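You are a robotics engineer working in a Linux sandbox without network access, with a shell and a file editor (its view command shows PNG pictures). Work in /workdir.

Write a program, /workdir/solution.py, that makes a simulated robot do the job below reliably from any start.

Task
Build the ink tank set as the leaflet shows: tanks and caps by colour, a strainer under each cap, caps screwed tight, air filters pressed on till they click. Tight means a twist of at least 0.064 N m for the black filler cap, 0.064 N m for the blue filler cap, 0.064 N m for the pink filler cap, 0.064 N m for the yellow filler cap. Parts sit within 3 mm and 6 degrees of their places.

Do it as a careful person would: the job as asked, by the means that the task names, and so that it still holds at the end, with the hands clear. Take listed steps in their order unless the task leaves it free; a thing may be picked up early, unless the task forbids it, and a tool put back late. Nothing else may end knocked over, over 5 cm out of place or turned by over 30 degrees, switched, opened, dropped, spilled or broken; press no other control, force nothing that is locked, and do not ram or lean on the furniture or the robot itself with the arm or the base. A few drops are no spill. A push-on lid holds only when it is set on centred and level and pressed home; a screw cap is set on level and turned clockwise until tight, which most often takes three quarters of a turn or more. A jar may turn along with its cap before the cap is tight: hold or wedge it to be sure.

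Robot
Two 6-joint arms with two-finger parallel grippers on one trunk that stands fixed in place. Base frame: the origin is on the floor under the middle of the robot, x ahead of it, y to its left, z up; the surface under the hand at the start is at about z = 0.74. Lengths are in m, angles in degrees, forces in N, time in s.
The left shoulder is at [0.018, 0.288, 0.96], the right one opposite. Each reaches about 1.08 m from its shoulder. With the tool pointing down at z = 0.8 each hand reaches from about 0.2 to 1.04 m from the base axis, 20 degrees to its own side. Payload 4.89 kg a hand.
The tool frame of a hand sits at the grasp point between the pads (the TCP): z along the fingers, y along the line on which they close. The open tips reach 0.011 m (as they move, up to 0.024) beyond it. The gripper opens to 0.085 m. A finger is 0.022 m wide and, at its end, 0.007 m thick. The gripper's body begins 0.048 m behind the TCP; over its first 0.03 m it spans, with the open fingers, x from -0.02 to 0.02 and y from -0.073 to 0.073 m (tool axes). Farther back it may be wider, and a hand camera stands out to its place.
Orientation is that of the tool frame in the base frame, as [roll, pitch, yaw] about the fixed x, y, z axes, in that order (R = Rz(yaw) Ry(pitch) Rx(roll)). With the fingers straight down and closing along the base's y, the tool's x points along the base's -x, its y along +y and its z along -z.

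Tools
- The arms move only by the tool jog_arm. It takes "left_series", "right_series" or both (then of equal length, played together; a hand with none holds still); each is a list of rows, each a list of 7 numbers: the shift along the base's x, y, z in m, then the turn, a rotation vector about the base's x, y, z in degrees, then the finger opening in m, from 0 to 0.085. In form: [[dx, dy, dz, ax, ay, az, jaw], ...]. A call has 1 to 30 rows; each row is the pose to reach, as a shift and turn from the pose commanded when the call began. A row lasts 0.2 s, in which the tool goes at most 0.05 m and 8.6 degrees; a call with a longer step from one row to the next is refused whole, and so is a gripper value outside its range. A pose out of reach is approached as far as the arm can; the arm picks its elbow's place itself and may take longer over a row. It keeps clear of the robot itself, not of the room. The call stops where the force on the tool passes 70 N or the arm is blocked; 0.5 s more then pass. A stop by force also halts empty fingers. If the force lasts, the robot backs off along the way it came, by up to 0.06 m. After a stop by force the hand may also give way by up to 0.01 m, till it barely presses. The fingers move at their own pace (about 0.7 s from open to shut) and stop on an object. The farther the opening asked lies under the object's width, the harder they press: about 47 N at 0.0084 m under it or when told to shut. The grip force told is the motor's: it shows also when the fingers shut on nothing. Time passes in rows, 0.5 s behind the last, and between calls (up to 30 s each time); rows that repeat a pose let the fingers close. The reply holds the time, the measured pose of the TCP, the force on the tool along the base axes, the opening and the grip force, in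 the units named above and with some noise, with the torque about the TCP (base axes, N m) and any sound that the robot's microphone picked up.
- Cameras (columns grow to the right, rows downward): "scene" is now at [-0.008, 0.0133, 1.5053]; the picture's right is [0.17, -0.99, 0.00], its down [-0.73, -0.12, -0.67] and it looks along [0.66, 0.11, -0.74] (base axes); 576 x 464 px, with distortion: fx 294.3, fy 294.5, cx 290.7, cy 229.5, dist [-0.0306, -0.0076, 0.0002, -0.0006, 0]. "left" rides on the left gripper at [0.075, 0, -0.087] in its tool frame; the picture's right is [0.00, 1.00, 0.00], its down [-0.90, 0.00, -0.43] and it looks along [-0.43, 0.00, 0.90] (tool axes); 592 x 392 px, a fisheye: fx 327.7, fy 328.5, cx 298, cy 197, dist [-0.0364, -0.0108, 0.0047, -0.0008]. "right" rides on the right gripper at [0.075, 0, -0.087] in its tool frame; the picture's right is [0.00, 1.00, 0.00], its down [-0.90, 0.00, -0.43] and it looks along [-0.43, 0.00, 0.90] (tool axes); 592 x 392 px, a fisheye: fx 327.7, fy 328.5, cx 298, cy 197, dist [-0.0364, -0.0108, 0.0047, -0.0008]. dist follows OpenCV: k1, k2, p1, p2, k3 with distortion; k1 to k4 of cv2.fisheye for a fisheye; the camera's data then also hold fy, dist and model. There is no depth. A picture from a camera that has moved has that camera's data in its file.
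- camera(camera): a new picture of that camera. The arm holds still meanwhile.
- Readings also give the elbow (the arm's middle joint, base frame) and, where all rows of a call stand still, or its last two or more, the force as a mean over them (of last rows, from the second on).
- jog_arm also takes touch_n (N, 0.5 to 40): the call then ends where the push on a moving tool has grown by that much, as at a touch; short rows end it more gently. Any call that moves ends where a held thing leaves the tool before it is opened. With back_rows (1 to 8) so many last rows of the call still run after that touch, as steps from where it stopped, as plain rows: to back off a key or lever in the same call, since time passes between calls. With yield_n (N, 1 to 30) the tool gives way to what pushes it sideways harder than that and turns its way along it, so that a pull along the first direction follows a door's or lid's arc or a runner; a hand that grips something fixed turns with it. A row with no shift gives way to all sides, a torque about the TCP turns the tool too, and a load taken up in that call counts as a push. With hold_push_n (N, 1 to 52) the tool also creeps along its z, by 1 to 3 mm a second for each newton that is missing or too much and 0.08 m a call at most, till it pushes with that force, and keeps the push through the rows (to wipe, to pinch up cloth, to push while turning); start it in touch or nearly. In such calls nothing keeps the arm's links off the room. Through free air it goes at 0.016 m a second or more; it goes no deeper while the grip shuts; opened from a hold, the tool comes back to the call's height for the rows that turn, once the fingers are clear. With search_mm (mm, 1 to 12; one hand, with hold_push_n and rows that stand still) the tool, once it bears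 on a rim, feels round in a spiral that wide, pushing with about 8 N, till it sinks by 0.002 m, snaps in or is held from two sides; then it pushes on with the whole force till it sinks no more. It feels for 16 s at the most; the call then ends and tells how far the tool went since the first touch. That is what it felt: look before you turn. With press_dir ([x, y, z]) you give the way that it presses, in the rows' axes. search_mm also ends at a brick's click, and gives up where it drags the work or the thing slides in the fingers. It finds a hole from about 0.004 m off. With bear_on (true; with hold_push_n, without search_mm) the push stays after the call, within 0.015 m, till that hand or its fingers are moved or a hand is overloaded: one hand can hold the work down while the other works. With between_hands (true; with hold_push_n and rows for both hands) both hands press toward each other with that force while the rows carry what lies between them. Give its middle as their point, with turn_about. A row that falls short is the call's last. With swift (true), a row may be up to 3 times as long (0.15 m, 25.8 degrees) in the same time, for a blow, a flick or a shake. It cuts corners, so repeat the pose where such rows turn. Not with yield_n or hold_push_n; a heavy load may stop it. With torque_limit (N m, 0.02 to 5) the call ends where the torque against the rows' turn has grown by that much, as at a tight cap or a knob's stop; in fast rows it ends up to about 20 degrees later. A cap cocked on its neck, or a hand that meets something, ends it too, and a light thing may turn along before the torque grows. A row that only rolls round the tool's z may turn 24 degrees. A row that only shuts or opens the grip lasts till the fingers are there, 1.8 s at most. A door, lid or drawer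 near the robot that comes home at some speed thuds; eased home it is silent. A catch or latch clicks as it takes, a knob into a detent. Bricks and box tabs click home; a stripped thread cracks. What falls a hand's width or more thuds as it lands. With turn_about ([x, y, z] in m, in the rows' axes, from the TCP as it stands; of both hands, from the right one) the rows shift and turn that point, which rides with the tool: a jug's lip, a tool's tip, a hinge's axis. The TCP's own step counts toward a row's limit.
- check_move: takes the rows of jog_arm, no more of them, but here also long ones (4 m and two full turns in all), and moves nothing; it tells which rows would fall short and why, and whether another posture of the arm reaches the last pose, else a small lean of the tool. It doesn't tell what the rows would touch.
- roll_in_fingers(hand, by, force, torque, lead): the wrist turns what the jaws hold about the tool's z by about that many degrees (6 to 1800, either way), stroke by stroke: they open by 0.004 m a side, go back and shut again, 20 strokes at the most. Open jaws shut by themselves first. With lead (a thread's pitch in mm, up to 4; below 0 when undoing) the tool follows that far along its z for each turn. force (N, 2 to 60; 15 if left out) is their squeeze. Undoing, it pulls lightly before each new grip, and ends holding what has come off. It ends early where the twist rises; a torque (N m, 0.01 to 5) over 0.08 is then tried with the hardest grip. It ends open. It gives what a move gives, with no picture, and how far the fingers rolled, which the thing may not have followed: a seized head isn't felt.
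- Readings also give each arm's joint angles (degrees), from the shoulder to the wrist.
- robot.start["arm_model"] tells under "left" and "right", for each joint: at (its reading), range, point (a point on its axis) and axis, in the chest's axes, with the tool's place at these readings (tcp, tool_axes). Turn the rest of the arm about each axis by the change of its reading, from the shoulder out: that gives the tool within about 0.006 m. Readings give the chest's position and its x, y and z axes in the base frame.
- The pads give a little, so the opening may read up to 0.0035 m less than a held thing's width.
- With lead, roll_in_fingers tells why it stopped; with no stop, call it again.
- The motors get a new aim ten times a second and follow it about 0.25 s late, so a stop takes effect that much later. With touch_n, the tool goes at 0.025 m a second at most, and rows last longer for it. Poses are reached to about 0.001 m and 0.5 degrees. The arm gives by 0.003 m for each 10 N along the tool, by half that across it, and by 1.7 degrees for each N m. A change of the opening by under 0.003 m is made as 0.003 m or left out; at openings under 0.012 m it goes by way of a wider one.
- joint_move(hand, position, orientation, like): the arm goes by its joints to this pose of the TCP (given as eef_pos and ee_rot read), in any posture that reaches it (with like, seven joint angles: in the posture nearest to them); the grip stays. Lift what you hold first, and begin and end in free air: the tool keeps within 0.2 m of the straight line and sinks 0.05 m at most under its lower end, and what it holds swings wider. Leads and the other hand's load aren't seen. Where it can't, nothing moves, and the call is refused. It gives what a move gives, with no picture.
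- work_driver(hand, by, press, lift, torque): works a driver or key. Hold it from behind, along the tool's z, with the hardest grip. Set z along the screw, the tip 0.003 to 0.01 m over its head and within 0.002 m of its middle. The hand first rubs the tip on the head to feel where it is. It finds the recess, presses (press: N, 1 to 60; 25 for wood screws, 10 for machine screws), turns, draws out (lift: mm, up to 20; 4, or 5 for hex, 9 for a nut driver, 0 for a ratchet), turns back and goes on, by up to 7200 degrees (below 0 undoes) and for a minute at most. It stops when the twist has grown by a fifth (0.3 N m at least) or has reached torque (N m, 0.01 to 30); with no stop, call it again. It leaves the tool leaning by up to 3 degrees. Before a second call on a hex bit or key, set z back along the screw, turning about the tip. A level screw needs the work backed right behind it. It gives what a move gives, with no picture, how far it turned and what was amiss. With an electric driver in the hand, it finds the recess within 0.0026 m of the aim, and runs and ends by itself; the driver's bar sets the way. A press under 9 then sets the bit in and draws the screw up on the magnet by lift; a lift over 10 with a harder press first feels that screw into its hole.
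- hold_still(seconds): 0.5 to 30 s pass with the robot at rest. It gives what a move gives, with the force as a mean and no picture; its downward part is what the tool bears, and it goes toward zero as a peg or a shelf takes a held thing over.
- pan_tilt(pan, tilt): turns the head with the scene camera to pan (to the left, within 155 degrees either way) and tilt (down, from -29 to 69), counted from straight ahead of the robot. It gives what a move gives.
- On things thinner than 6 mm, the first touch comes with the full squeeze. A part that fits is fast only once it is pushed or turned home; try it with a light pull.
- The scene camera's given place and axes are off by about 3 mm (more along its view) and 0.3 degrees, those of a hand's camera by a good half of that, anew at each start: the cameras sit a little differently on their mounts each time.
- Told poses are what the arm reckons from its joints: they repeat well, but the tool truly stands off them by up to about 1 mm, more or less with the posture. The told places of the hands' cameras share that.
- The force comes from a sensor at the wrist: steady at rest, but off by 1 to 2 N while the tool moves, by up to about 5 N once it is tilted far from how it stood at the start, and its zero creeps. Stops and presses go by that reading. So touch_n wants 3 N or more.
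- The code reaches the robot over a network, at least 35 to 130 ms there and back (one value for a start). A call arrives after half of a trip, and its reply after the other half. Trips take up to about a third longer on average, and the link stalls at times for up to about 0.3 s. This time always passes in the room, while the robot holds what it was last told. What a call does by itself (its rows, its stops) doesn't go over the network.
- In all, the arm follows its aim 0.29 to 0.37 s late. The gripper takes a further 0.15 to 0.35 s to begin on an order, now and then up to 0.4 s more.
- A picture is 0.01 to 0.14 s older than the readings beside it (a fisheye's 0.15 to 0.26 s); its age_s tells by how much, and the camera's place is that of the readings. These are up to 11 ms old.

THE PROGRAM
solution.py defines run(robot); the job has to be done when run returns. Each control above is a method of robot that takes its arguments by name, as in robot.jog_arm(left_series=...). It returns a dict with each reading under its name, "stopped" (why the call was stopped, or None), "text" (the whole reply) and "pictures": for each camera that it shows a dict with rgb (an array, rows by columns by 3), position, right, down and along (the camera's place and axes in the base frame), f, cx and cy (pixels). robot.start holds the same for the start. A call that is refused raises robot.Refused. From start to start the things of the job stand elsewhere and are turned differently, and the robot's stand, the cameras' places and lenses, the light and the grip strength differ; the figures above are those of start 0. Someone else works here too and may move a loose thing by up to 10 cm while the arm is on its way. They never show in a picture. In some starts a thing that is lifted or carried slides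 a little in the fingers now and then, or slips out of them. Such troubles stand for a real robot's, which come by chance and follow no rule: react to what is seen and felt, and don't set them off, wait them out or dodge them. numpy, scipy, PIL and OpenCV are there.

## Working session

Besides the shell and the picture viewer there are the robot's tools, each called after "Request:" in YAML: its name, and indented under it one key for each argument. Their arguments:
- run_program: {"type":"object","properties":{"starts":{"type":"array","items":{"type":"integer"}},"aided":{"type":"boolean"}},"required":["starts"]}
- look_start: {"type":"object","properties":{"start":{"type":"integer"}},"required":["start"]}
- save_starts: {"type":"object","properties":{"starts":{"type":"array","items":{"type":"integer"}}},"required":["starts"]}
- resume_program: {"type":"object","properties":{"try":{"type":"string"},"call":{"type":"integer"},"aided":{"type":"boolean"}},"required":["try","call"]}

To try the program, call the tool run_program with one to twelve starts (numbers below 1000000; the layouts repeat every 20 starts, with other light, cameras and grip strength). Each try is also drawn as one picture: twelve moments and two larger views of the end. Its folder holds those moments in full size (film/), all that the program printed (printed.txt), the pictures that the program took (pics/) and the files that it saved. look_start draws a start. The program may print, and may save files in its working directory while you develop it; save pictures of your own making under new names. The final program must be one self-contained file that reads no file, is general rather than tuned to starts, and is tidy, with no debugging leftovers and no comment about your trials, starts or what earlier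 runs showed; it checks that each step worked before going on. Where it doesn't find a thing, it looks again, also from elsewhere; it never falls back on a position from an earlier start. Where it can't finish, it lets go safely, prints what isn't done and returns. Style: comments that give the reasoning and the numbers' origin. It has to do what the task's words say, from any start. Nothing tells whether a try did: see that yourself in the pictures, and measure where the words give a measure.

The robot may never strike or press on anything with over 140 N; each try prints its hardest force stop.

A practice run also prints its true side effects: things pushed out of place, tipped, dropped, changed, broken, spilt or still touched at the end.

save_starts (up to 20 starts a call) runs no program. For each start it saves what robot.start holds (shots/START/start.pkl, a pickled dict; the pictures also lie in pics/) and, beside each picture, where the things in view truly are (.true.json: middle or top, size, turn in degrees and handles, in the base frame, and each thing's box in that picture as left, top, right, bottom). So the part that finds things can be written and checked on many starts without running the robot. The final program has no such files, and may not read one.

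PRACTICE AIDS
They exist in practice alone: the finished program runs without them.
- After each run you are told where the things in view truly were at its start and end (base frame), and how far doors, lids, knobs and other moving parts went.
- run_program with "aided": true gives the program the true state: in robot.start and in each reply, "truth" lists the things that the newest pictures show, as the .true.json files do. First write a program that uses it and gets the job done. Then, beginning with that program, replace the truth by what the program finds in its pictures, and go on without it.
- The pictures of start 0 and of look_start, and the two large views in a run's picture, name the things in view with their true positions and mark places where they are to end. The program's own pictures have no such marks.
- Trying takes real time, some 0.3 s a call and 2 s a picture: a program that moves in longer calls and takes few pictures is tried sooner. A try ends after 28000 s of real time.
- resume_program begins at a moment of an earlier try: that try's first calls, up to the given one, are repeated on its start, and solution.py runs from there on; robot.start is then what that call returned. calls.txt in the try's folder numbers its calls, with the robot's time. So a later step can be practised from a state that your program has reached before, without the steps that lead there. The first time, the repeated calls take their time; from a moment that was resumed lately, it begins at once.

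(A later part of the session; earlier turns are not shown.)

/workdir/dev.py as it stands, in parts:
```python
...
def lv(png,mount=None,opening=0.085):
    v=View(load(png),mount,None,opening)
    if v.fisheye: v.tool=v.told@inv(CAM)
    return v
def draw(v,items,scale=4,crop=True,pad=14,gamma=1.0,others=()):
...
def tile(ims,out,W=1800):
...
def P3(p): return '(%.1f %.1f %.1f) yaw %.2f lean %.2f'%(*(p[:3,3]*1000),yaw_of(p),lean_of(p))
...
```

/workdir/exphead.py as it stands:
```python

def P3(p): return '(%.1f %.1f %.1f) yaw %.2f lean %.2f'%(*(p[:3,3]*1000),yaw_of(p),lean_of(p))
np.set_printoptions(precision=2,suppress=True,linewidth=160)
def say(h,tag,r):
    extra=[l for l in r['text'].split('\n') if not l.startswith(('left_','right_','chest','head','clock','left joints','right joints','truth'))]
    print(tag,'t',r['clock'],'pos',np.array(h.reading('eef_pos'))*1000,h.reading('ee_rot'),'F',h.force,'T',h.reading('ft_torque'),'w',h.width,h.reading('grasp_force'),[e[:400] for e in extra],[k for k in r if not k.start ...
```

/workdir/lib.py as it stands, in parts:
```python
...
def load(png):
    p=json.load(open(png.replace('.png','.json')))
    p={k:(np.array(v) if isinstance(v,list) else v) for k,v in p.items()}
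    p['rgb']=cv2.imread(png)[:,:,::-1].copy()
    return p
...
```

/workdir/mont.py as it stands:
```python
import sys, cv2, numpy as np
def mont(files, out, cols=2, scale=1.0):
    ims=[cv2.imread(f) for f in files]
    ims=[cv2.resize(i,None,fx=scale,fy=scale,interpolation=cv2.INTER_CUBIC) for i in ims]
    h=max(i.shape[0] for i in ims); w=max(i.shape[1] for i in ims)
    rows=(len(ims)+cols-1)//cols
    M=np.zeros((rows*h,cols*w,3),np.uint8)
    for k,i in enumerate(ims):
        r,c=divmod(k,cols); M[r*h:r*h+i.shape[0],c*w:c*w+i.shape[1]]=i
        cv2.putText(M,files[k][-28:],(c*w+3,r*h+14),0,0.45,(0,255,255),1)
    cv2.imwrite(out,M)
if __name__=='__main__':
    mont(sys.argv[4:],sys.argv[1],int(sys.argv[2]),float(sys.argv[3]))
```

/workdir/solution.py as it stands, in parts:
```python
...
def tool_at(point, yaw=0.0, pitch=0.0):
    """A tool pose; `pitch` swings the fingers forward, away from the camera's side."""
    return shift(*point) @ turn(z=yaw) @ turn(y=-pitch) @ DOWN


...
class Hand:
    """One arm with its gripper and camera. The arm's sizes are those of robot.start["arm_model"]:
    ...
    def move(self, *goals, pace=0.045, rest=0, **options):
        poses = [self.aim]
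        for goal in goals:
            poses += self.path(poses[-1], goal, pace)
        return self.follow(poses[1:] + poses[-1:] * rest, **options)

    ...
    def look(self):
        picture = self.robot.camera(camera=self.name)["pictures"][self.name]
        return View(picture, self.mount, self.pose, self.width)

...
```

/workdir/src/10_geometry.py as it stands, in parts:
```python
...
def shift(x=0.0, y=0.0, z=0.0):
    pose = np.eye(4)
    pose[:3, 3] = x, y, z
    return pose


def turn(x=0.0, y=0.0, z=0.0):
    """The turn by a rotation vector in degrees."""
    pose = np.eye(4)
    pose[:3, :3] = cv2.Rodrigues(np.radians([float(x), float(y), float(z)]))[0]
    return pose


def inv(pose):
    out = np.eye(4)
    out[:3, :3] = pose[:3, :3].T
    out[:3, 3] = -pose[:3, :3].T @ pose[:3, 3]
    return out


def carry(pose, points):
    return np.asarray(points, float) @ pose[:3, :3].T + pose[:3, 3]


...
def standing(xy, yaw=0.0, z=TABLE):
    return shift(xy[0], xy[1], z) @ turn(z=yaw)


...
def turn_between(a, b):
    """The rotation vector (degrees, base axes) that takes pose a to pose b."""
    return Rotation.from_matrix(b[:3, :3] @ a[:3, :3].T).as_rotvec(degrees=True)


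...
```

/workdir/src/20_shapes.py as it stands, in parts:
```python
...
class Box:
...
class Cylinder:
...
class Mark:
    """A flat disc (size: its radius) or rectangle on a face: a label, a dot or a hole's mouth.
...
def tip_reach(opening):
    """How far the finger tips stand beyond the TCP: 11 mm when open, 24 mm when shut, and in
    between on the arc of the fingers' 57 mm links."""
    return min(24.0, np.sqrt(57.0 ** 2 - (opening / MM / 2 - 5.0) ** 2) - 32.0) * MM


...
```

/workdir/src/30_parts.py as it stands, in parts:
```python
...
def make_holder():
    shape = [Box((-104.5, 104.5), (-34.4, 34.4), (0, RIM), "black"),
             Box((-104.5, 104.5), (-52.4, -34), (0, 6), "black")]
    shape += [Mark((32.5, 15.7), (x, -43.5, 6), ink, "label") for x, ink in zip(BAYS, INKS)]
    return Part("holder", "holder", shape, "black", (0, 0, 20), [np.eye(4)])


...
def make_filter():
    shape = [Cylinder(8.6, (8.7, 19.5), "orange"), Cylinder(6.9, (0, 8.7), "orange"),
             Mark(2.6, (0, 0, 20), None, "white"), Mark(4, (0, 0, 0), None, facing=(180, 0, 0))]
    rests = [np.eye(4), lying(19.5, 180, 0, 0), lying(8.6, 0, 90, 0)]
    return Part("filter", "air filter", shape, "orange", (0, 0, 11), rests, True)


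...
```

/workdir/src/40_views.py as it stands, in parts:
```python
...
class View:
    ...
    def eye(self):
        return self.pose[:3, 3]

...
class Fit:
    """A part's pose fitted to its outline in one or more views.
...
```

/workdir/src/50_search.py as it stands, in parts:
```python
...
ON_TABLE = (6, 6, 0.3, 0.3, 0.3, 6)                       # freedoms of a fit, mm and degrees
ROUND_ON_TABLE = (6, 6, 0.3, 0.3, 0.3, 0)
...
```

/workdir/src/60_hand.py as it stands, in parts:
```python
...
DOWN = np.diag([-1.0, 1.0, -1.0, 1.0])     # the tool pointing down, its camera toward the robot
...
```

```bash
cd /workdir && export OMP_NUM_THREADS=1 OPENBLAS_NUM_THREADS=1 && cat > t_cal.py <<'E'
from dev import *
D='runs/009_start0/pics/%03d_left.png'
def mstr(m): return np.r_[m[:3,3]*1000,turn_between(np.eye(4),m)]
s=make_filter(); p=standing((0.653,-0.07))
for name,ids in (('all',[343,345,347,349,352,354,356,358]),('low',[343,345,347,349,352]),('low3',[343,347,352]),('3+1',[343,347,352,356]),('2+2',[345,352,354,358])):
    vs=[lv(D%i,opening=0.04) for i in ids]
    f=Fit(vs,s.shape,p,(6,6,0.3,0.1,0.1,0),mount_freedom=(1.7,1.7,2.5,.2,.2,.2))
    print(name,f.score,P3(f.pose),mstr(f.mount))
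    if name=='all': M=f.mount
for i in [343,345,347,349,352,354,356,358]:
    v=lv(D%i,M,0.04); f=Fit([v],s.shape,p,ROUND_ON_TABLE); print(i,f.score,P3(f.pose),P3(v.tool))
H=standing((0.687,0.156),-84)
pin=[Cylinder(2.3,(76,83),None,at=(0,18)),Mark(2.3,(0,18,83),'white','label')]
neck=[Cylinder(11,(75,92),'pink',at=(0,-11)),Cylinder(10,(92,100),'green',at=(0,-11)),Mark(6.3,(0,-11,100),None)]
T=H@shift(0.026,0,0.008); ims=[]
for i in [361,363,365,367,370]:
    v=lv(D%i,M,0.04); f=Fit([v],pin,T,(2,2,0.01,0,0,0),(5,3,2,2)); print(i,'pin',f.score,f.count,carry(f.pose,[0,0.018,0.083])*1000)
    ims.append(draw(v,[(pin,f.pose)],8))
    f=Fit([v],neck,T,(2,2,0.01,0,0,0),(5,3,2,2)); print(i,'   neck',f.score,f.count,carry(f.pose,[0,-0.011,0.092])*1000)
    h=make_holder()
    f=Fit([v],h.shape,H,ON_TABLE,others=[([Box((-102,102),(-28,28),(20,83),'x')],H)]); print(i,'      holder',f.score,f.count,P3(f.pose))
vs=[lv(D%i,M,0.04) for i in [361,363,365,367,370]]
f=Fit(vs,pin,T,(2,2,2,0,0,0),(5,3,2,2)); print('pin all',f.score,carry(f.pose,[0,0.018,0.083])*1000)
g=shift(z=0.0105+tip_reach(0.017))@turn(z=6)@DOWN
for i in (377,424,431,438,444):
    v=lv(D%i,M,0.017)
    for sh,n in ((s.shape,'all'),([s.shape[0],s.shape[2]],'top')):
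        f=Fit([v],sh,v.tool@inv(g),(2,2,0.2,0.1,0.1,0)); print(i,n,f.score,f.count,f.step,carry(inv(v.tool)@f.pose,[0,0,0])*1000)
    ims.append(draw(v,[(s.shape,f.pose)],5))
tile(ims,'v/m.png')
E
python3 t_cal.py
```

```text
all 0.9193548387096774 (652.1 -69.7 740.0) yaw -0.00 lean 0.01 [-0.96 -0.05  0.55 -0.17  0.09  0.06]
low 0.8948717948717949 (652.0 -69.7 740.0) yaw -0.00 lean 0.00 [-0.69  0.26 -0.11 -0.02 -0.02  0.  ]
low3 0.905982905982906 (652.1 -69.7 740.0) yaw 0.00 lean 0.00 [-0.75  0.24 -0.25 -0.01 -0.02  0.01]
3+1 0.9096774193548387 (652.0 -69.7 740.0) yaw 0.00 lean 0.00 [-0.84  0.09  0.26 -0.1   0.02  0.03]
2+2 0.9288025889967637 (652.1 -69.7 740.0) yaw -0.00 lean 0.00 [-0.92  0.12  0.65 -0.11  0.1   0.06]
343 0.9615384615384616 (652.0 -69.9 740.0) yaw 0.00 lean 0.01 (652.7 -69.1 801.0) yaw 59.90 lean 179.86
345 0.9358974358974359 (652.1 -69.8 740.0) yaw 0.00 lean 0.01 (652.6 -69.3 801.0) yaw 119.79 lean 179.85
347 0.9230769230769231 (652.2 -69.5 740.0) yaw -0.00 lean 0.01 (652.6 -69.0 801.0) yaw 179.88 lean 179.81
349 0.9493670886075949 (652.1 -69.9 740.0) yaw 0.00 lean 0.01 (652.4 -69.4 801.0) yaw -120.04 lean 179.76
352 0.9743589743589743 (651.9 -69.6 740.0) yaw -0.00 lean 0.01 (652.3 -68.6 801.2) yaw -60.04 lean 179.70
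354 0.935064935064935 (652.3 -69.8 740.0) yaw 0.00 lean 0.01 (652.4 -68.9 870.8) yaw -60.06 lean 179.70
356 1.0 (651.8 -69.6 740.0) yaw 0.00 lean 0.01 (652.3 -68.8 870.5) yaw 179.92 lean 179.87
358 1.0 (652.0 -69.7 740.0) yaw 0.00 lean 0.01 (652.4 -69.5 871.0) yaw 60.00 lean 179.73
361 pin 0.95 20 [707.36 131.37 831.  ]
361    neck 0.609375 64 [678.41 129.06 840.  ]
361       holder 0.9666666666666667 60 (686.1 156.0 740.0) yaw -84.23 lean 0.00
363 pin 1.0 20 [707.4  131.66 831.  ]
363    neck 0.5454545454545454 99 [677.69 129.67 840.  ]
363       holder 0.7317073170731707 205 (685.3 155.1 740.0) yaw -84.27 lean 0.13
365 pin 0.95 20 [707.89 132.19 831.  ]
365    neck 0.47706422018348627 109 [677.79 129.86 840.  ]
365       holder 0.8011204481792717 357 (685.9 156.0 740.1) yaw -84.21 lean 0.09
367 pin 0.9 20 [707.72 132.28 831.  ]
367    neck 0.44954128440366975 109 [678.06 129.5  840.  ]
367       holder 0.7434944237918215 269 (685.7 156.5 740.0) yaw -84.20 lean 0.06
370 pin 0.75 20 [707.28 132.48 831.  ]
370    neck 0.676923076923077 65 [678.61 128.85 840.  ]
370       holder 0.6504854368932039 103 (684.9 154.6 740.0) yaw -84.22 lean 0.02
pin all 0.9 [707.42 132.03 831.87]
377 all 0.78 50 [ 0.44  0.21  0.01 -0.    0.    0.  ] [-0.46  0.17 34.49]
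377 top 0.5227272727272727 44 [ 0.73  0.26  0.   -0.    0.    0.  ] [-0.76  0.18 34.5 ]
424 all 0.8 50 [ 0.37  0.15  0.01 -0.    0.    0.  ] [-0.38  0.11 34.49]
424 top 0.5555555555555556 45 [ 0.66  0.28  0.01 -0.    0.    0.  ] [-0.68  0.21 34.49]
431 all 0.8571428571428571 49 [ 0.57  0.09  0.01 -0.    0.    0.  ] [-0.58  0.03 34.49]
431 top 0.5681818181818182 44 [0.78 0.15 0.01 0.   0.   0.  ] [-0.79  0.07 34.49]
438 all 0.8367346938775511 49 [ 0.78  0.14  0.02 -0.    0.    0.  ] [-0.8   0.06 34.48]
438 top 0.5681818181818182 44 [0.87 0.16 0.01 0.   0.   0.  ] [-0.88  0.07 34.49]
444 all 0.8125 48 [ 0.94  0.24  0.02 -0.    0.    0.  ] [-0.96  0.14 34.48]
444 top 0.627906976744186 43 [ 1.23  0.27  0.01 -0.    0.    0.  ] [-1.25  0.14 34.49]
```

View /workdir/v/m.png

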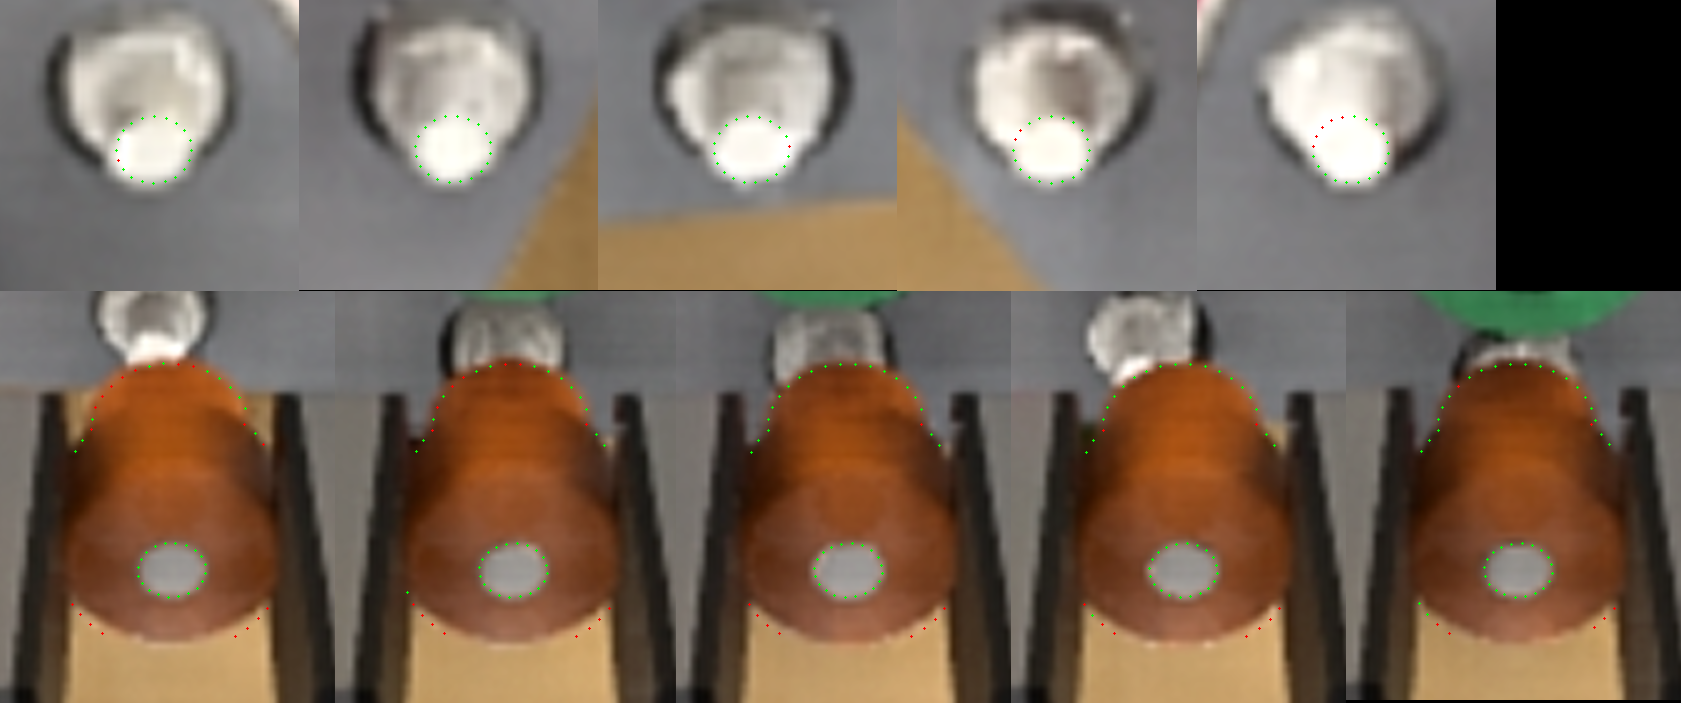

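```bash
cd /workdir && python3 - <<'E'
import json,numpy as np,collections
P=collections.defaultdict(list)
for s in range(20):
    seen={}
    for cam in('scene','left','right'):
        for t in json.load(open(f'shots/{s}/pics/000_{cam}.true.json'))['things']: seen[(t['name'],tuple(t['centre']))]=t
    for (n,c),t in seen.items(): P[n.split()[-1]].append(c)
for k,v in P.items():
    v=np.array(v); print(k,len(v),v.min(0),v.max(0), 'left reach>0.88: %.2f'%(np.hypot(v[:,0]-.06,v[:,1]-.42)>0.88).mean())
E
cat > exp7.py <<'E'
def run(robot):
    R=dict(robot.start); L=Hand(robot,'left',R); Rh=Hand(robot,'right',R)
    def go(h,x,y,z,yaw=0,pitch=0):
        r=h.move(tool_at([x,y,z],yaw,pitch),rest=2)
        if r['stopped'] or 'reach' in r['text']: say(h,'go',r)
    go(L,0.56,0.55,1.06,0,-10); L.look()
    go(Rh,0.56,-0.25,1.06,0,-10); Rh.look()
    go(Rh,0.45,-0.55,1.08)
    robot.camera(camera='scene')
    go(L,0.56,0.12,1.06,0,-10); L.look()
    go(L,0.74,0.12,1.10,0,-22); L.look()
    go(L,0.74,0.55,1.10,0,-22); L.look()
    go(Rh,0.74,-0.25,1.10,0,-22); Rh.look()
E
cat src/*.py exphead.py exp7.py > solution.py
```

```text
holder 20 [0.561 0.095 0.754] [0.811 0.264 0.754] left reach>0.88: 0.00
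tank 80 [0.389 0.173 0.786] [0.818 0.709 0.786] left reach>0.88: 0.00
strainer 80 [ 0.53  -0.34   0.752] [0.973 0.334 0.753] left reach>0.88: 0.41
plate 20 [0.628 0.371 0.754] [0.88  0.543 0.754] left reach>0.88: 0.00
cap 60 [ 0.362 -0.349  0.752] [0.766 0.155 0.752] left reach>0.88: 0.08
filter 60 [ 0.449 -0.246  0.75 ] [0.922 0.164 0.75 ] left reach>0.88: 0.05
```

Request:
run_program:
  starts: [20,21,22,23,24,25,26,27,28,29]

```text
start 20: the program ran to its end; ended at 20 s after 14 calls; force stops 0; side effects: none; picture: runs/010_start20/film.png
truly, at the start (base frame, m): tank holder middle [0.678, 0.155, 0.754], turned -84.0 degrees; black ink tank middle [0.629, 0.548, 0.786], turned 97.0 degrees; ink strainer middle [0.781, -0.077, 0.752], turned 9.0 degrees; blue ink tank middle [0.606, 0.433, 0.786], turned 88.0 degrees; ink strainer middle [0.73, -0.121, 0.752], turned 31.0 degrees; pink ink tank middle [0.796, 0.602, 0.786], turned 67.0 degrees; ink strainer middle [0.692, -0.189, 0.752], turned 135.0 degrees; yellow ink tank middle [0.694, 0.378, 0.786], turned 11.0 degrees; ink strainer middle [0.646, -0.17, 0.752], turned -168.0 degrees; tank cover plate middle [0.814, 0.43, 0.754], turned -97.0 degrees; black filler cap middle [0.658, 0.008, 0.752], turned 28.0 degrees; air filter middle [0.787, 0.069, 0.75], turned -91.0 degrees; blue filler cap middle [0.601, -0.275, 0.752], turned -45.0 degrees; air filter middle [0.809, 0.008, 0.75], turned 83.0 degrees; pink filler cap middle [0.562, 0.015, 0.752], turned -165.0 degrees; air filter middle [0.653, -0.07, 0.75], turned 175.0 degrees
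truly, at the end (base frame, m): tank holder middle [0.678, 0.155, 0.754], turned -84.0 degrees; black ink tank middle [0.629, 0.548, 0.786], turned 97.0 degrees; ink strainer middle [0.781, -0.077, 0.752], turned 9.0 degrees; blue ink tank middle [0.606, 0.433, 0.786], turned 88.0 degrees; ink strainer middle [0.73, -0.121, 0.752], turned 31.0 degrees; pink ink tank middle [0.796, 0.602, 0.786], turned 67.0 degrees; ink strainer middle [0.692, -0.189, 0.752], turned 135.0 degrees; yellow ink tank middle [0.694, 0.378, 0.786], turned 11.0 degrees; ink strainer middle [0.646, -0.17, 0.752], turned -168.0 degrees; tank cover plate middle [0.814, 0.43, 0.754], turned -97.0 degrees; black filler cap middle [0.658, 0.008, 0.752], turned 28.0 degrees; air filter middle [0.787, 0.069, 0.75], turned -91.0 degrees; blue filler cap middle [0.601, -0.275, 0.752], turned -45.0 degrees; air filter middle [0.809, 0.008, 0.75], turned 83.0 degrees; pink filler cap middle [0.562, 0.015, 0.752], turned -165.0 degrees; air filter middle [0.653, -0.07, 0.75], turned 175.0 degrees
go t 13.4 pos [ 732.3  120.  1097.4] [-179.9, -21.5, -180.0] F [-0.4  0.1  1.1] T [-0.01, -0.09, -0.02] w 0.0851 0.1 ['left hand out of reach, approached as far as the arm can: row 5 (row 5: joint 3 at its end (1 is at the shoulder); short by 0.008 m and 1.0 degrees)'] ['left hand out of reach, approached as far as the arm can']

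start 21: the program ran to its end; ended at 20 s after 14 calls; force stops 0; side effects: none; picture: runs/010_start21/film.png
truly, at the start (base frame, m): tank holder middle [0.593, 0.131, 0.754], turned 108.0 degrees; black ink tank middle [0.461, 0.421, 0.786], turned 46.0 degrees; ink strainer middle [0.58, -0.029, 0.752], turned 110.0 degrees; blue ink tank middle [0.399, 0.173, 0.786], turned -176.0 degrees; ink strainer middle [0.7, -0.078, 0.752], turned 113.0 degrees; pink ink tank middle [0.46, 0.536, 0.786], turned -133.0 degrees; ink strainer middle [0.63, -0.216, 0.753], turned -90.0 degrees; yellow ink tank middle [0.389, 0.276, 0.786], turned 50.0 degrees; ink strainer middle [0.7, -0.161, 0.752], turned 5.0 degrees; tank cover plate middle [0.636, 0.409, 0.754], turned -85.0 degrees; black filler cap middle [0.362, -0.163, 0.752], turned -24.0 degrees; air filter middle [0.58, -0.075, 0.75], turned 48.0 degrees; blue filler cap middle [0.394, -0.302, 0.752], turned -83.0 degrees; air filter middle [0.538, -0.039, 0.75], turned 163.0 degrees; pink filler cap middle [0.427, 0.011, 0.752], turned -174.0 degrees; air filter middle [0.449, -0.18, 0.75], turned 136.0 degrees
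truly, at the end (base frame, m): tank holder middle [0.593, 0.131, 0.754], turned 108.0 degrees; black ink tank middle [0.461, 0.421, 0.786], turned 46.0 degrees; ink strainer middle [0.58, -0.029, 0.752], turned 110.0 degrees; blue ink tank middle [0.399, 0.173, 0.786], turned -176.0 degrees; ink strainer middle [0.7, -0.078, 0.752], turned 113.0 degrees; pink ink tank middle [0.46, 0.536, 0.786], turned -133.0 degrees; ink strainer middle [0.63, -0.216, 0.753], turned -90.0 degrees; yellow ink tank middle [0.389, 0.276, 0.786], turned 50.0 degrees; ink strainer middle [0.7, -0.161, 0.752], turned 5.0 degrees; tank cover plate middle [0.636, 0.409, 0.754], turned -85.0 degrees; black filler cap middle [0.362, -0.163, 0.752], turned -24.0 degrees; air filter middle [0.58, -0.075, 0.75], turned 48.0 degrees; blue filler cap middle [0.394, -0.302, 0.752], turned -83.0 degrees; air filter middle [0.538, -0.039, 0.75], turned 163.0 degrees; pink filler cap middle [0.427, 0.011, 0.752], turned -174.0 degrees; air filter middle [0.449, -0.18, 0.75], turned 136.0 degrees
go t 13.3 pos [ 732.3  120.2 1097.9] [-179.9, -21.1, 179.9] F [-1.7 -0.2 -0.1] T [0.03, -0.2, 0.0] w 0.0851 0.1 ['left hand out of reach, approached as far as the arm can: row 5 (row 5: joint 3 at its end (1 is at the shoulder); short by 0.008 m and 1.0 degrees)'] ['left hand out of reach, approached as far as the arm can']

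start 22: the program ran to its end; ended at 19 s after 14 calls; force stops 0; side effects: none; picture: runs/010_start22/film.png
truly, at the start (base frame, m): tank holder middle [0.607, 0.163, 0.754], turned -172.0 degrees; black ink tank middle [0.547, 0.522, 0.786], turned 175.0 degrees; ink strainer middle [0.776, 0.006, 0.752], turned 127.0 degrees; blue ink tank middle [0.47, 0.37, 0.786], turned 5.0 degrees; ink strainer middle [0.764, -0.088, 0.752], turned -145.0 degrees; pink ink tank middle [0.443, 0.701, 0.786], turned -75.0 degrees; ink strainer middle [0.735, -0.144, 0.752], turned -158.0 degrees; yellow ink tank middle [0.553, 0.422, 0.786], turned 41.0 degrees; ink strainer middle [0.617, -0.34, 0.752], turned -163.0 degrees; tank cover plate middle [0.721, 0.404, 0.754], turned -112.0 degrees; black filler cap middle [0.574, -0.036, 0.752], turned -82.0 degrees; air filter middle [0.707, 0.041, 0.75], turned 19.0 degrees; blue filler cap middle [0.419, -0.201, 0.752], turned 159.0 degrees; air filter middle [0.612, -0.129, 0.75], turned -85.0 degrees; pink filler cap middle [0.481, -0.108, 0.752], turned -173.0 degrees; air filter middle [0.621, -0.174, 0.75], turned -99.0 degrees
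truly, at the end (base frame, m): tank holder middle [0.607, 0.163, 0.754], turned -172.0 degrees; black ink tank middle [0.547, 0.522, 0.786], turned 175.0 degrees; ink strainer middle [0.776, 0.006, 0.752], turned 127.0 degrees; blue ink tank middle [0.47, 0.37, 0.786], turned 5.0 degrees; ink strainer middle [0.764, -0.088, 0.752], turned -145.0 degrees; pink ink tank middle [0.443, 0.701, 0.786], turned -75.0 degrees; ink strainer middle [0.735, -0.144, 0.752], turned -158.0 degrees; yellow ink tank middle [0.553, 0.422, 0.786], turned 41.0 degrees; ink strainer middle [0.617, -0.34, 0.752], turned -163.0 degrees; tank cover plate middle [0.721, 0.404, 0.754], turned -112.0 degrees; black filler cap middle [0.574, -0.036, 0.752], turned -82.0 degrees; air filter middle [0.707, 0.041, 0.75], turned 19.0 degrees; blue filler cap middle [0.419, -0.201, 0.752], turned 159.0 degrees; air filter middle [0.612, -0.129, 0.75], turned -85.0 degrees; pink filler cap middle [0.481, -0.108, 0.752], turned -173.0 degrees; air filter middle [0.621, -0.174, 0.75], turned -99.0 degrees
go t 12.7 pos [ 731.8  119.6 1098.3] [179.9, -21.3, -179.9] F [ 0.3 -0.5  0.4] T [0.09, 0.04, -0.06] w 0.085 0.0 ['left hand out of reach, approached as far as the arm can: row 5 (row 5: joint 3 at its end (1 is at the shoulder); short by 0.008 m and 1.0 degrees)'] ['left hand out of reach, approached as far as the arm can']

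start 23: the program ran to its end; ended at 19 s after 14 calls; force stops 0; side effects: none; picture: runs/010_start23/film.png
truly, at the start (base frame, m): tank holder middle [0.811, 0.201, 0.754], turned 54.0 degrees; black ink tank middle [0.661, 0.513, 0.786], turned 101.0 degrees; ink strainer middle [0.884, -0.002, 0.752], turned -11.0 degrees; blue ink tank middle [0.661, 0.393, 0.786], turned 97.0 degrees; ink strainer middle [0.759, -0.141, 0.752], turned 10.0 degrees; pink ink tank middle [0.614, 0.599, 0.786], turned 151.0 degrees; ink strainer middle [0.71, -0.153, 0.752], turned -23.0 degrees; yellow ink tank middle [0.757, 0.462, 0.786], turned -73.0 degrees; ink strainer middle [0.892, -0.151, 0.752], turned 158.0 degrees; tank cover plate middle [0.88, 0.436, 0.754], turned -88.0 degrees; black filler cap middle [0.766, 0.034, 0.752], turned 114.0 degrees; air filter middle [0.637, 0.098, 0.75], turned 147.0 degrees; blue filler cap middle [0.624, -0.139, 0.752], turned 60.0 degrees; air filter middle [0.683, -0.05, 0.75], turned 27.0 degrees; pink filler cap middle [0.605, -0.034, 0.752], turned -27.0 degrees; air filter middle [0.69, -0.211, 0.75], turned 148.0 degrees
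truly, at the end (base frame, m): tank holder middle [0.811, 0.201, 0.754], turned 54.0 degrees; black ink tank middle [0.661, 0.513, 0.786], turned 101.0 degrees; ink strainer middle [0.884, -0.002, 0.752], turned -11.0 degrees; blue ink tank middle [0.661, 0.393, 0.786], turned 97.0 degrees; ink strainer middle [0.759, -0.141, 0.752], turned 10.0 degrees; pink ink tank middle [0.614, 0.599, 0.786], turned 151.0 degrees; ink strainer middle [0.71, -0.153, 0.752], turned -23.0 degrees; yellow ink tank middle [0.757, 0.462, 0.786], turned -73.0 degrees; ink strainer middle [0.892, -0.151, 0.752], turned 158.0 degrees; tank cover plate middle [0.88, 0.436, 0.754], turned -88.0 degrees; black filler cap middle [0.766, 0.034, 0.752], turned 114.0 degrees; air filter middle [0.637, 0.098, 0.75], turned 147.0 degrees; blue filler cap middle [0.624, -0.139, 0.752], turned 60.0 degrees; air filter middle [0.683, -0.05, 0.75], turned 27.0 degrees; pink filler cap middle [0.605, -0.034, 0.752], turned -27.0 degrees; air filter middle [0.69, -0.211, 0.75], turned 148.0 degrees
go t 12.5 pos [ 732.1  120.2 1098.7] [-179.8, -21.1, 179.9] F [-0.1  0.8 -0.7] T [-0.13, 0.03, 0.04] w 0.0853 0.1 ['left hand out of reach, approached as far as the arm can: row 5 (row 5: joint 3 at its end (1 is at the shoulder); short by 0.008 m and 1.0 degrees)'] ['left hand out of reach, approached as far as the arm can']

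start 24: the program ran to its end; ended at 19 s after 14 calls; force stops 0; side effects: none; picture: runs/010_start24/film.png
truly, at the start (base frame, m): tank holder middle [0.662, 0.179, 0.754], turned -21.0 degrees; black ink tank middle [0.661, 0.59, 0.786], turned 139.0 degrees; ink strainer middle [0.917, -0.023, 0.752], turned 168.0 degrees; blue ink tank middle [0.545, 0.31, 0.786], turned 5.0 degrees; ink strainer middle [0.713, -0.199, 0.752], turned 56.0 degrees; pink ink tank middle [0.818, 0.548, 0.786], turned 162.0 degrees; ink strainer middle [0.72, -0.117, 0.752], turned -167.0 degrees; yellow ink tank middle [0.574, 0.419, 0.786], turned 71.0 degrees; ink strainer middle [0.973, -0.135, 0.752], turned 115.0 degrees; tank cover plate middle [0.714, 0.429, 0.754], turned -101.0 degrees; black filler cap middle [0.629, -0.169, 0.752], turned -170.0 degrees; air filter middle [0.702, 0.048, 0.75], turned 41.0 degrees; blue filler cap middle [0.533, -0.258, 0.752], turned -164.0 degrees; air filter middle [0.652, -0.051, 0.75], turned -113.0 degrees; pink filler cap middle [0.549, 0.048, 0.752], turned -42.0 degrees; air filter middle [0.673, -0.097, 0.75], turned -87.0 degrees
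truly, at the end (base frame, m): tank holder middle [0.662, 0.179, 0.754], turned -21.0 degrees; black ink tank middle [0.661, 0.59, 0.786], turned 139.0 degrees; ink strainer middle [0.917, -0.023, 0.752], turned 168.0 degrees; blue ink tank middle [0.545, 0.31, 0.786], turned 5.0 degrees; ink strainer middle [0.713, -0.199, 0.752], turned 56.0 degrees; pink ink tank middle [0.818, 0.548, 0.786], turned 162.0 degrees; ink strainer middle [0.72, -0.117, 0.752], turned -167.0 degrees; yellow ink tank middle [0.574, 0.419, 0.786], turned 71.0 degrees; ink strainer middle [0.973, -0.135, 0.752], turned 115.0 degrees; tank cover plate middle [0.714, 0.429, 0.754], turned -101.0 degrees; black filler cap middle [0.629, -0.169, 0.752], turned -170.0 degrees; air filter middle [0.702, 0.048, 0.75], turned 41.0 degrees; blue filler cap middle [0.533, -0.258, 0.752], turned -164.0 degrees; air filter middle [0.652, -0.051, 0.75], turned -113.0 degrees; pink filler cap middle [0.549, 0.048, 0.752], turned -42.0 degrees; air filter middle [0.673, -0.097, 0.75], turned -87.0 degrees
go t 12.6 pos [ 732.2  120.3 1097.5] [-179.9, -21.1, 180.0] F [-0.6  0.1 -1.8] T [-0.02, -0.01, 0.01] w 0.0853 0.0 ['left hand out of reach, approached as far as the arm can: row 5 (row 5: joint 3 at its end (1 is at the shoulder); short by 0.008 m and 1.0 degrees)'] ['left hand out of reach, approached as far as the arm can']

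start 25: the program ran to its end; ended at 20 s after 14 calls; force stops 0; side effects: none; picture: runs/010_start25/film.png
truly, at the start (base frame, m): tank holder middle [0.804, 0.121, 0.754], turned -65.0 degrees; black ink tank middle [0.646, 0.43, 0.786], turned 163.0 degrees; ink strainer middle [0.879, -0.068, 0.752], turned -101.0 degrees; blue ink tank middle [0.6, 0.21, 0.786], turned -14.0 degrees; ink strainer middle [0.76, -0.241, 0.752], turned 30.0 degrees; pink ink tank middle [0.742, 0.499, 0.786], turned 77.0 degrees; ink strainer middle [0.82, -0.16, 0.753], turned -93.0 degrees; yellow ink tank middle [0.646, 0.344, 0.786], turned 74.0 degrees; ink strainer middle [0.897, -0.303, 0.752], turned -121.0 degrees; tank cover plate middle [0.874, 0.388, 0.754], turned -65.0 degrees; black filler cap middle [0.746, -0.187, 0.752], turned -54.0 degrees; air filter middle [0.664, -0.064, 0.75], turned 28.0 degrees; blue filler cap middle [0.636, -0.349, 0.752], turned 80.0 degrees; air filter middle [0.691, -0.131, 0.75], turned -62.0 degrees; pink filler cap middle [0.607, 0.077, 0.752], turned -147.0 degrees; air filter middle [0.763, -0.131, 0.75], turned -94.0 degrees
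truly, at the end (base frame, m): tank holder middle [0.804, 0.121, 0.754], turned -65.0 degrees; black ink tank middle [0.646, 0.43, 0.786], turned 163.0 degrees; ink strainer middle [0.879, -0.068, 0.752], turned -101.0 degrees; blue ink tank middle [0.6, 0.21, 0.786], turned -14.0 degrees; ink strainer middle [0.76, -0.241, 0.752], turned 30.0 degrees; pink ink tank middle [0.742, 0.499, 0.786], turned 77.0 degrees; ink strainer middle [0.82, -0.16, 0.753], turned -93.0 degrees; yellow ink tank middle [0.646, 0.344, 0.786], turned 74.0 degrees; ink strainer middle [0.897, -0.303, 0.752], turned -121.0 degrees; tank cover plate middle [0.874, 0.388, 0.754], turned -65.0 degrees; black filler cap middle [0.746, -0.187, 0.752], turned -54.0 degrees; air filter middle [0.664, -0.064, 0.75], turned 28.0 degrees; blue filler cap middle [0.636, -0.349, 0.752], turned 80.0 degrees; air filter middle [0.691, -0.131, 0.75], turned -62.0 degrees; pink filler cap middle [0.607, 0.077, 0.752], turned -147.0 degrees; air filter middle [0.763, -0.131, 0.75], turned -94.0 degrees
go t 13.3 pos [ 732.9  120.2 1097.8] [-179.8, -21.3, 179.9] F [-1.3 -0.4 -0.3] T [0.05, -0.15, -0.04] w 0.0853 0.0 ['left hand out of reach, approached as far as the arm can: row 5 (row 5: joint 3 at its end (1 is at the shoulder); short by 0.008 m and 1.0 degrees)'] ['left hand out of reach, approached as far as the arm can']

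start 26: the program ran to its end; ended at 20 s after 14 calls; force stops 0; side effects: none; picture: runs/010_start26/film.png
truly, at the start (base frame, m): tank holder middle [0.646, 0.095, 0.754], turned -23.0 degrees; black ink tank middle [0.539, 0.46, 0.786], turned 61.0 degrees; ink strainer middle [0.828, -0.077, 0.752], turned -109.0 degrees; blue ink tank middle [0.578, 0.362, 0.786], turned -115.0 degrees; ink strainer middle [0.733, -0.133, 0.752], turned -164.0 degrees; pink ink tank middle [0.668, 0.619, 0.786], turned -38.0 degrees; ink strainer middle [0.7, -0.331, 0.752], turned -121.0 degrees; yellow ink tank middle [0.576, 0.282, 0.786], turned -136.0 degrees; ink strainer middle [0.918, -0.288, 0.752], turned 25.0 degrees; tank cover plate middle [0.815, 0.372, 0.754], turned -100.0 degrees; black filler cap middle [0.593, -0.144, 0.752], turned 168.0 degrees; air filter middle [0.683, -0.075, 0.75], turned 160.0 degrees; blue filler cap middle [0.532, -0.191, 0.752], turned -56.0 degrees; air filter middle [0.771, -0.06, 0.75], turned 57.0 degrees; pink filler cap middle [0.516, -0.053, 0.752], turned 131.0 degrees; air filter middle [0.69, -0.157, 0.75], turned -74.0 degrees
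truly, at the end (base frame, m): tank holder middle [0.646, 0.095, 0.754], turned -23.0 degrees; black ink tank middle [0.539, 0.46, 0.786], turned 61.0 degrees; ink strainer middle [0.828, -0.077, 0.752], turned -109.0 degrees; blue ink tank middle [0.578, 0.362, 0.786], turned -115.0 degrees; ink strainer middle [0.733, -0.133, 0.752], turned -164.0 degrees; pink ink tank middle [0.668, 0.619, 0.786], turned -38.0 degrees; ink strainer middle [0.7, -0.331, 0.752], turned -121.0 degrees; yellow ink tank middle [0.576, 0.282, 0.786], turned -136.0 degrees; ink strainer middle [0.918, -0.288, 0.752], turned 25.0 degrees; tank cover plate middle [0.815, 0.372, 0.754], turned -100.0 degrees; black filler cap middle [0.593, -0.144, 0.752], turned 168.0 degrees; air filter middle [0.683, -0.075, 0.75], turned 160.0 degrees; blue filler cap middle [0.532, -0.191, 0.752], turned -56.0 degrees; air filter middle [0.771, -0.06, 0.75], turned 57.0 degrees; pink filler cap middle [0.516, -0.053, 0.752], turned 131.0 degrees; air filter middle [0.69, -0.157, 0.75], turned -74.0 degrees
go t 13.4 pos [ 731.6  120.2 1098.4] [179.9, -21.3, 180.0] F [-0.9 -0.3  0.4] T [0.04, -0.14, -0.01] w 0.0852 0.1 ['left hand out of reach, approached as far as the arm can: row 5 (row 5: joint 3 at its end (1 is at the shoulder); short by 0.008 m and 1.0 degrees)'] ['left hand out of reach, approached as far as the arm can']

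start 27: the program ran to its end; ended at 19 s after 14 calls; force stops 0; side effects: none; picture: runs/010_start27/film.png
truly, at the start (base frame, m): tank holder middle [0.685, 0.165, 0.754], turned 1.0 degrees; black ink tank middle [0.56, 0.513, 0.786], turned -12.0 degrees; ink strainer middle [0.679, 0.019, 0.752], turned -72.0 degrees; blue ink tank middle [0.542, 0.32, 0.786], turned 72.0 degrees; ink strainer middle [0.779, -0.006, 0.753], turned -105.0 degrees; pink ink tank middle [0.549, 0.602, 0.786], turned 87.0 degrees; ink strainer middle [0.659, -0.148, 0.752], turned -156.0 degrees; yellow ink tank middle [0.688, 0.325, 0.786], turned 126.0 degrees; ink strainer middle [0.796, -0.177, 0.752], turned 153.0 degrees; tank cover plate middle [0.728, 0.519, 0.754], turned -118.0 degrees; black filler cap middle [0.511, 0.06, 0.752], turned 8.0 degrees; air filter middle [0.559, 0.007, 0.75], turned -12.0 degrees; blue filler cap middle [0.493, -0.177, 0.752], turned 167.0 degrees; air filter middle [0.531, -0.029, 0.75], turned 171.0 degrees; pink filler cap middle [0.559, 0.078, 0.752], turned 91.0 degrees; air filter middle [0.492, -0.067, 0.75], turned 176.0 degrees
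truly, at the end (base frame, m): tank holder middle [0.685, 0.165, 0.754], turned 1.0 degrees; black ink tank middle [0.56, 0.513, 0.786], turned -12.0 degrees; ink strainer middle [0.679, 0.019, 0.752], turned -72.0 degrees; blue ink tank middle [0.542, 0.32, 0.786], turned 72.0 degrees; ink strainer middle [0.779, -0.006, 0.753], turned -105.0 degrees; pink ink tank middle [0.549, 0.602, 0.786], turned 87.0 degrees; ink strainer middle [0.659, -0.148, 0.752], turned -156.0 degrees; yellow ink tank middle [0.688, 0.325, 0.786], turned 126.0 degrees; ink strainer middle [0.796, -0.177, 0.752], turned 153.0 degrees; tank cover plate middle [0.728, 0.519, 0.754], turned -118.0 degrees; black filler cap middle [0.511, 0.06, 0.752], turned 8.0 degrees; air filter middle [0.559, 0.007, 0.75], turned -12.0 degrees; blue filler cap middle [0.493, -0.177, 0.752], turned 167.0 degrees; air filter middle [0.531, -0.029, 0.75], turned 171.0 degrees; pink filler cap middle [0.559, 0.078, 0.752], turned 91.0 degrees; air filter middle [0.492, -0.067, 0.75], turned 176.0 degrees
go t 12.7 pos [ 732.2  120.1 1098.4] [-179.9, -21.1, -179.9] F [ 0.5 -0.5  0.1] T [0.07, 0.1, -0.02] w 0.0853 0.1 ['left hand out of reach, approached as far as the arm can: row 5 (row 5: joint 3 at its end (1 is at the shoulder); short by 0.008 m and 1.0 degrees)'] ['left hand out of reach, approached as far as the arm can']

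start 28: the program ran to its end; ended at 20 s after 14 calls; force stops 0; side effects: none; picture: runs/010_start28/film.png
truly, at the start (base frame, m): tank holder middle [0.747, 0.236, 0.754], turned 63.0 degrees; black ink tank middle [0.604, 0.484, 0.786], turned 20.0 degrees; ink strainer middle [0.923, 0.01, 0.752], turned -139.0 degrees; blue ink tank middle [0.601, 0.276, 0.786], turned -132.0 degrees; ink strainer middle [0.827, -0.048, 0.753], turned -92.0 degrees; pink ink tank middle [0.72, 0.608, 0.786], turned 149.0 degrees; ink strainer middle [0.773, -0.12, 0.752], turned 115.0 degrees; yellow ink tank middle [0.749, 0.43, 0.786], turned -169.0 degrees; ink strainer middle [0.915, -0.145, 0.752], turned 22.0 degrees; tank cover plate middle [0.868, 0.494, 0.754], turned -106.0 degrees; black filler cap middle [0.745, 0.028, 0.752], turned -91.0 degrees; air filter middle [0.731, -0.046, 0.75], turned 113.0 degrees; blue filler cap middle [0.588, -0.194, 0.752], turned -11.0 degrees; air filter middle [0.693, -0.048, 0.75], turned -18.0 degrees; pink filler cap middle [0.593, 0.12, 0.752], turned 125.0 degrees; air filter middle [0.696, -0.128, 0.75], turned -74.0 degrees
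truly, at the end (base frame, m): tank holder middle [0.747, 0.236, 0.754], turned 63.0 degrees; black ink tank middle [0.604, 0.484, 0.786], turned 20.0 degrees; ink strainer middle [0.923, 0.01, 0.752], turned -139.0 degrees; blue ink tank middle [0.601, 0.276, 0.786], turned -132.0 degrees; ink strainer middle [0.827, -0.048, 0.753], turned -92.0 degrees; pink ink tank middle [0.72, 0.608, 0.786], turned 149.0 degrees; ink strainer middle [0.773, -0.12, 0.752], turned 115.0 degrees; yellow ink tank middle [0.749, 0.43, 0.786], turned -169.0 degrees; ink strainer middle [0.915, -0.145, 0.752], turned 22.0 degrees; tank cover plate middle [0.868, 0.494, 0.754], turned -106.0 degrees; black filler cap middle [0.745, 0.028, 0.752], turned -91.0 degrees; air filter middle [0.731, -0.046, 0.75], turned 113.0 degrees; blue filler cap middle [0.588, -0.194, 0.752], turned -11.0 degrees; air filter middle [0.693, -0.048, 0.75], turned -18.0 degrees; pink filler cap middle [0.593, 0.12, 0.752], turned 125.0 degrees; air filter middle [0.696, -0.128, 0.75], turned -74.0 degrees
go t 13.0 pos [ 732.4  120.4 1097.5] [-179.9, -21.3, -179.9] F [-0.2  1.3 -0.2] T [-0.18, 0.0, 0.06] w 0.0853 0.0 ['left hand out of reach, approached as far as the arm can: row 5 (row 5: joint 3 at its end (1 is at the shoulder); short by 0.008 m and 1.0 degrees)'] ['left hand out of reach, approached as far as the arm can']

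start 29: the program ran to its end; ended at 20 s after 14 calls; force stops 0; side effects: none; picture: runs/010_start29/film.png
truly, at the start (base frame, m): tank holder middle [0.639, 0.114, 0.754], turned -4.0 degrees; black ink tank middle [0.542, 0.486, 0.786], turned -120.0 degrees; ink strainer middle [0.629, -0.04, 0.752], turned -83.0 degrees; blue ink tank middle [0.547, 0.237, 0.786], turned -139.0 degrees; ink strainer middle [0.738, -0.133, 0.753], turned -14.0 degrees; pink ink tank middle [0.662, 0.604, 0.786], turned -171.0 degrees; ink strainer middle [0.802, -0.135, 0.752], turned -10.0 degrees; yellow ink tank middle [0.596, 0.344, 0.786], turned -109.0 degrees; ink strainer middle [0.803, -0.264, 0.752], turned 31.0 degrees; tank cover plate middle [0.832, 0.421, 0.754], turned -89.0 degrees; black filler cap middle [0.539, -0.068, 0.752], turned 76.0 degrees; air filter middle [0.5, 0.094, 0.75], turned -117.0 degrees; blue filler cap middle [0.594, -0.31, 0.752], turned 155.0 degrees; air filter middle [0.612, -0.116, 0.75], turned 72.0 degrees; pink filler cap middle [0.505, -0.136, 0.752], turned 154.0 degrees; air filter middle [0.659, -0.174, 0.75], turned -66.0 degrees
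truly, at the end (base frame, m): tank holder middle [0.639, 0.114, 0.754], turned -4.0 degrees; black ink tank middle [0.542, 0.486, 0.786], turned -120.0 degrees; ink strainer middle [0.629, -0.04, 0.752], turned -83.0 degrees; blue ink tank middle [0.547, 0.237, 0.786], turned -139.0 degrees; ink strainer middle [0.738, -0.133, 0.753], turned -14.0 degrees; pink ink tank middle [0.662, 0.604, 0.786], turned -171.0 degrees; ink strainer middle [0.802, -0.135, 0.752], turned -10.0 degrees; yellow ink tank middle [0.596, 0.344, 0.786], turned -109.0 degrees; ink strainer middle [0.803, -0.264, 0.752], turned 31.0 degrees; tank cover plate middle [0.832, 0.421, 0.754], turned -89.0 degrees; black filler cap middle [0.539, -0.068, 0.752], turned 76.0 degrees; air filter middle [0.5, 0.094, 0.75], turned -117.0 degrees; blue filler cap middle [0.594, -0.31, 0.752], turned 155.0 degrees; air filter middle [0.612, -0.116, 0.75], turned 72.0 degrees; pink filler cap middle [0.505, -0.136, 0.752], turned 154.0 degrees; air filter middle [0.659, -0.174, 0.75], turned -66.0 degrees
go t 12.9 pos [ 731.8  120.4 1097.6] [179.9, -21.4, -179.9] F [-0.5 -0.3 -0.3] T [0.07, -0.03, -0.04] w 0.0851 0.0 ['left hand out of reach, approached as far as the arm can: row 5 (row 5: joint 3 at its end (1 is at the shoulder); short by 0.008 m and 1.0 degrees)'] ['left hand out of reach, approached as far as the arm can']
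```

```bash
cd /workdir && ls runs/010_start21/pics/*.png && python3 mont.py v/m.png 4 0.8 $(ls runs/010_start21/pics/*.png | grep -v 000_) shots/1/pics/000_scene.png $(ls runs/010_start24/pics/*.png| grep -v 000_) shots/4/pics/000_scene.png
```

```text
runs/010_start21/pics/000_left.png
runs/010_start21/pics/000_right.png
runs/010_start21/pics/000_scene.png
runs/010_start21/pics/002_left.png
runs/010_start21/pics/005_right.png
runs/010_start21/pics/007_scene.png
runs/010_start21/pics/009_left.png
runs/010_start21/pics/012_left.png
runs/010_start21/pics/014_left.png
runs/010_start21/pics/017_right.png
```

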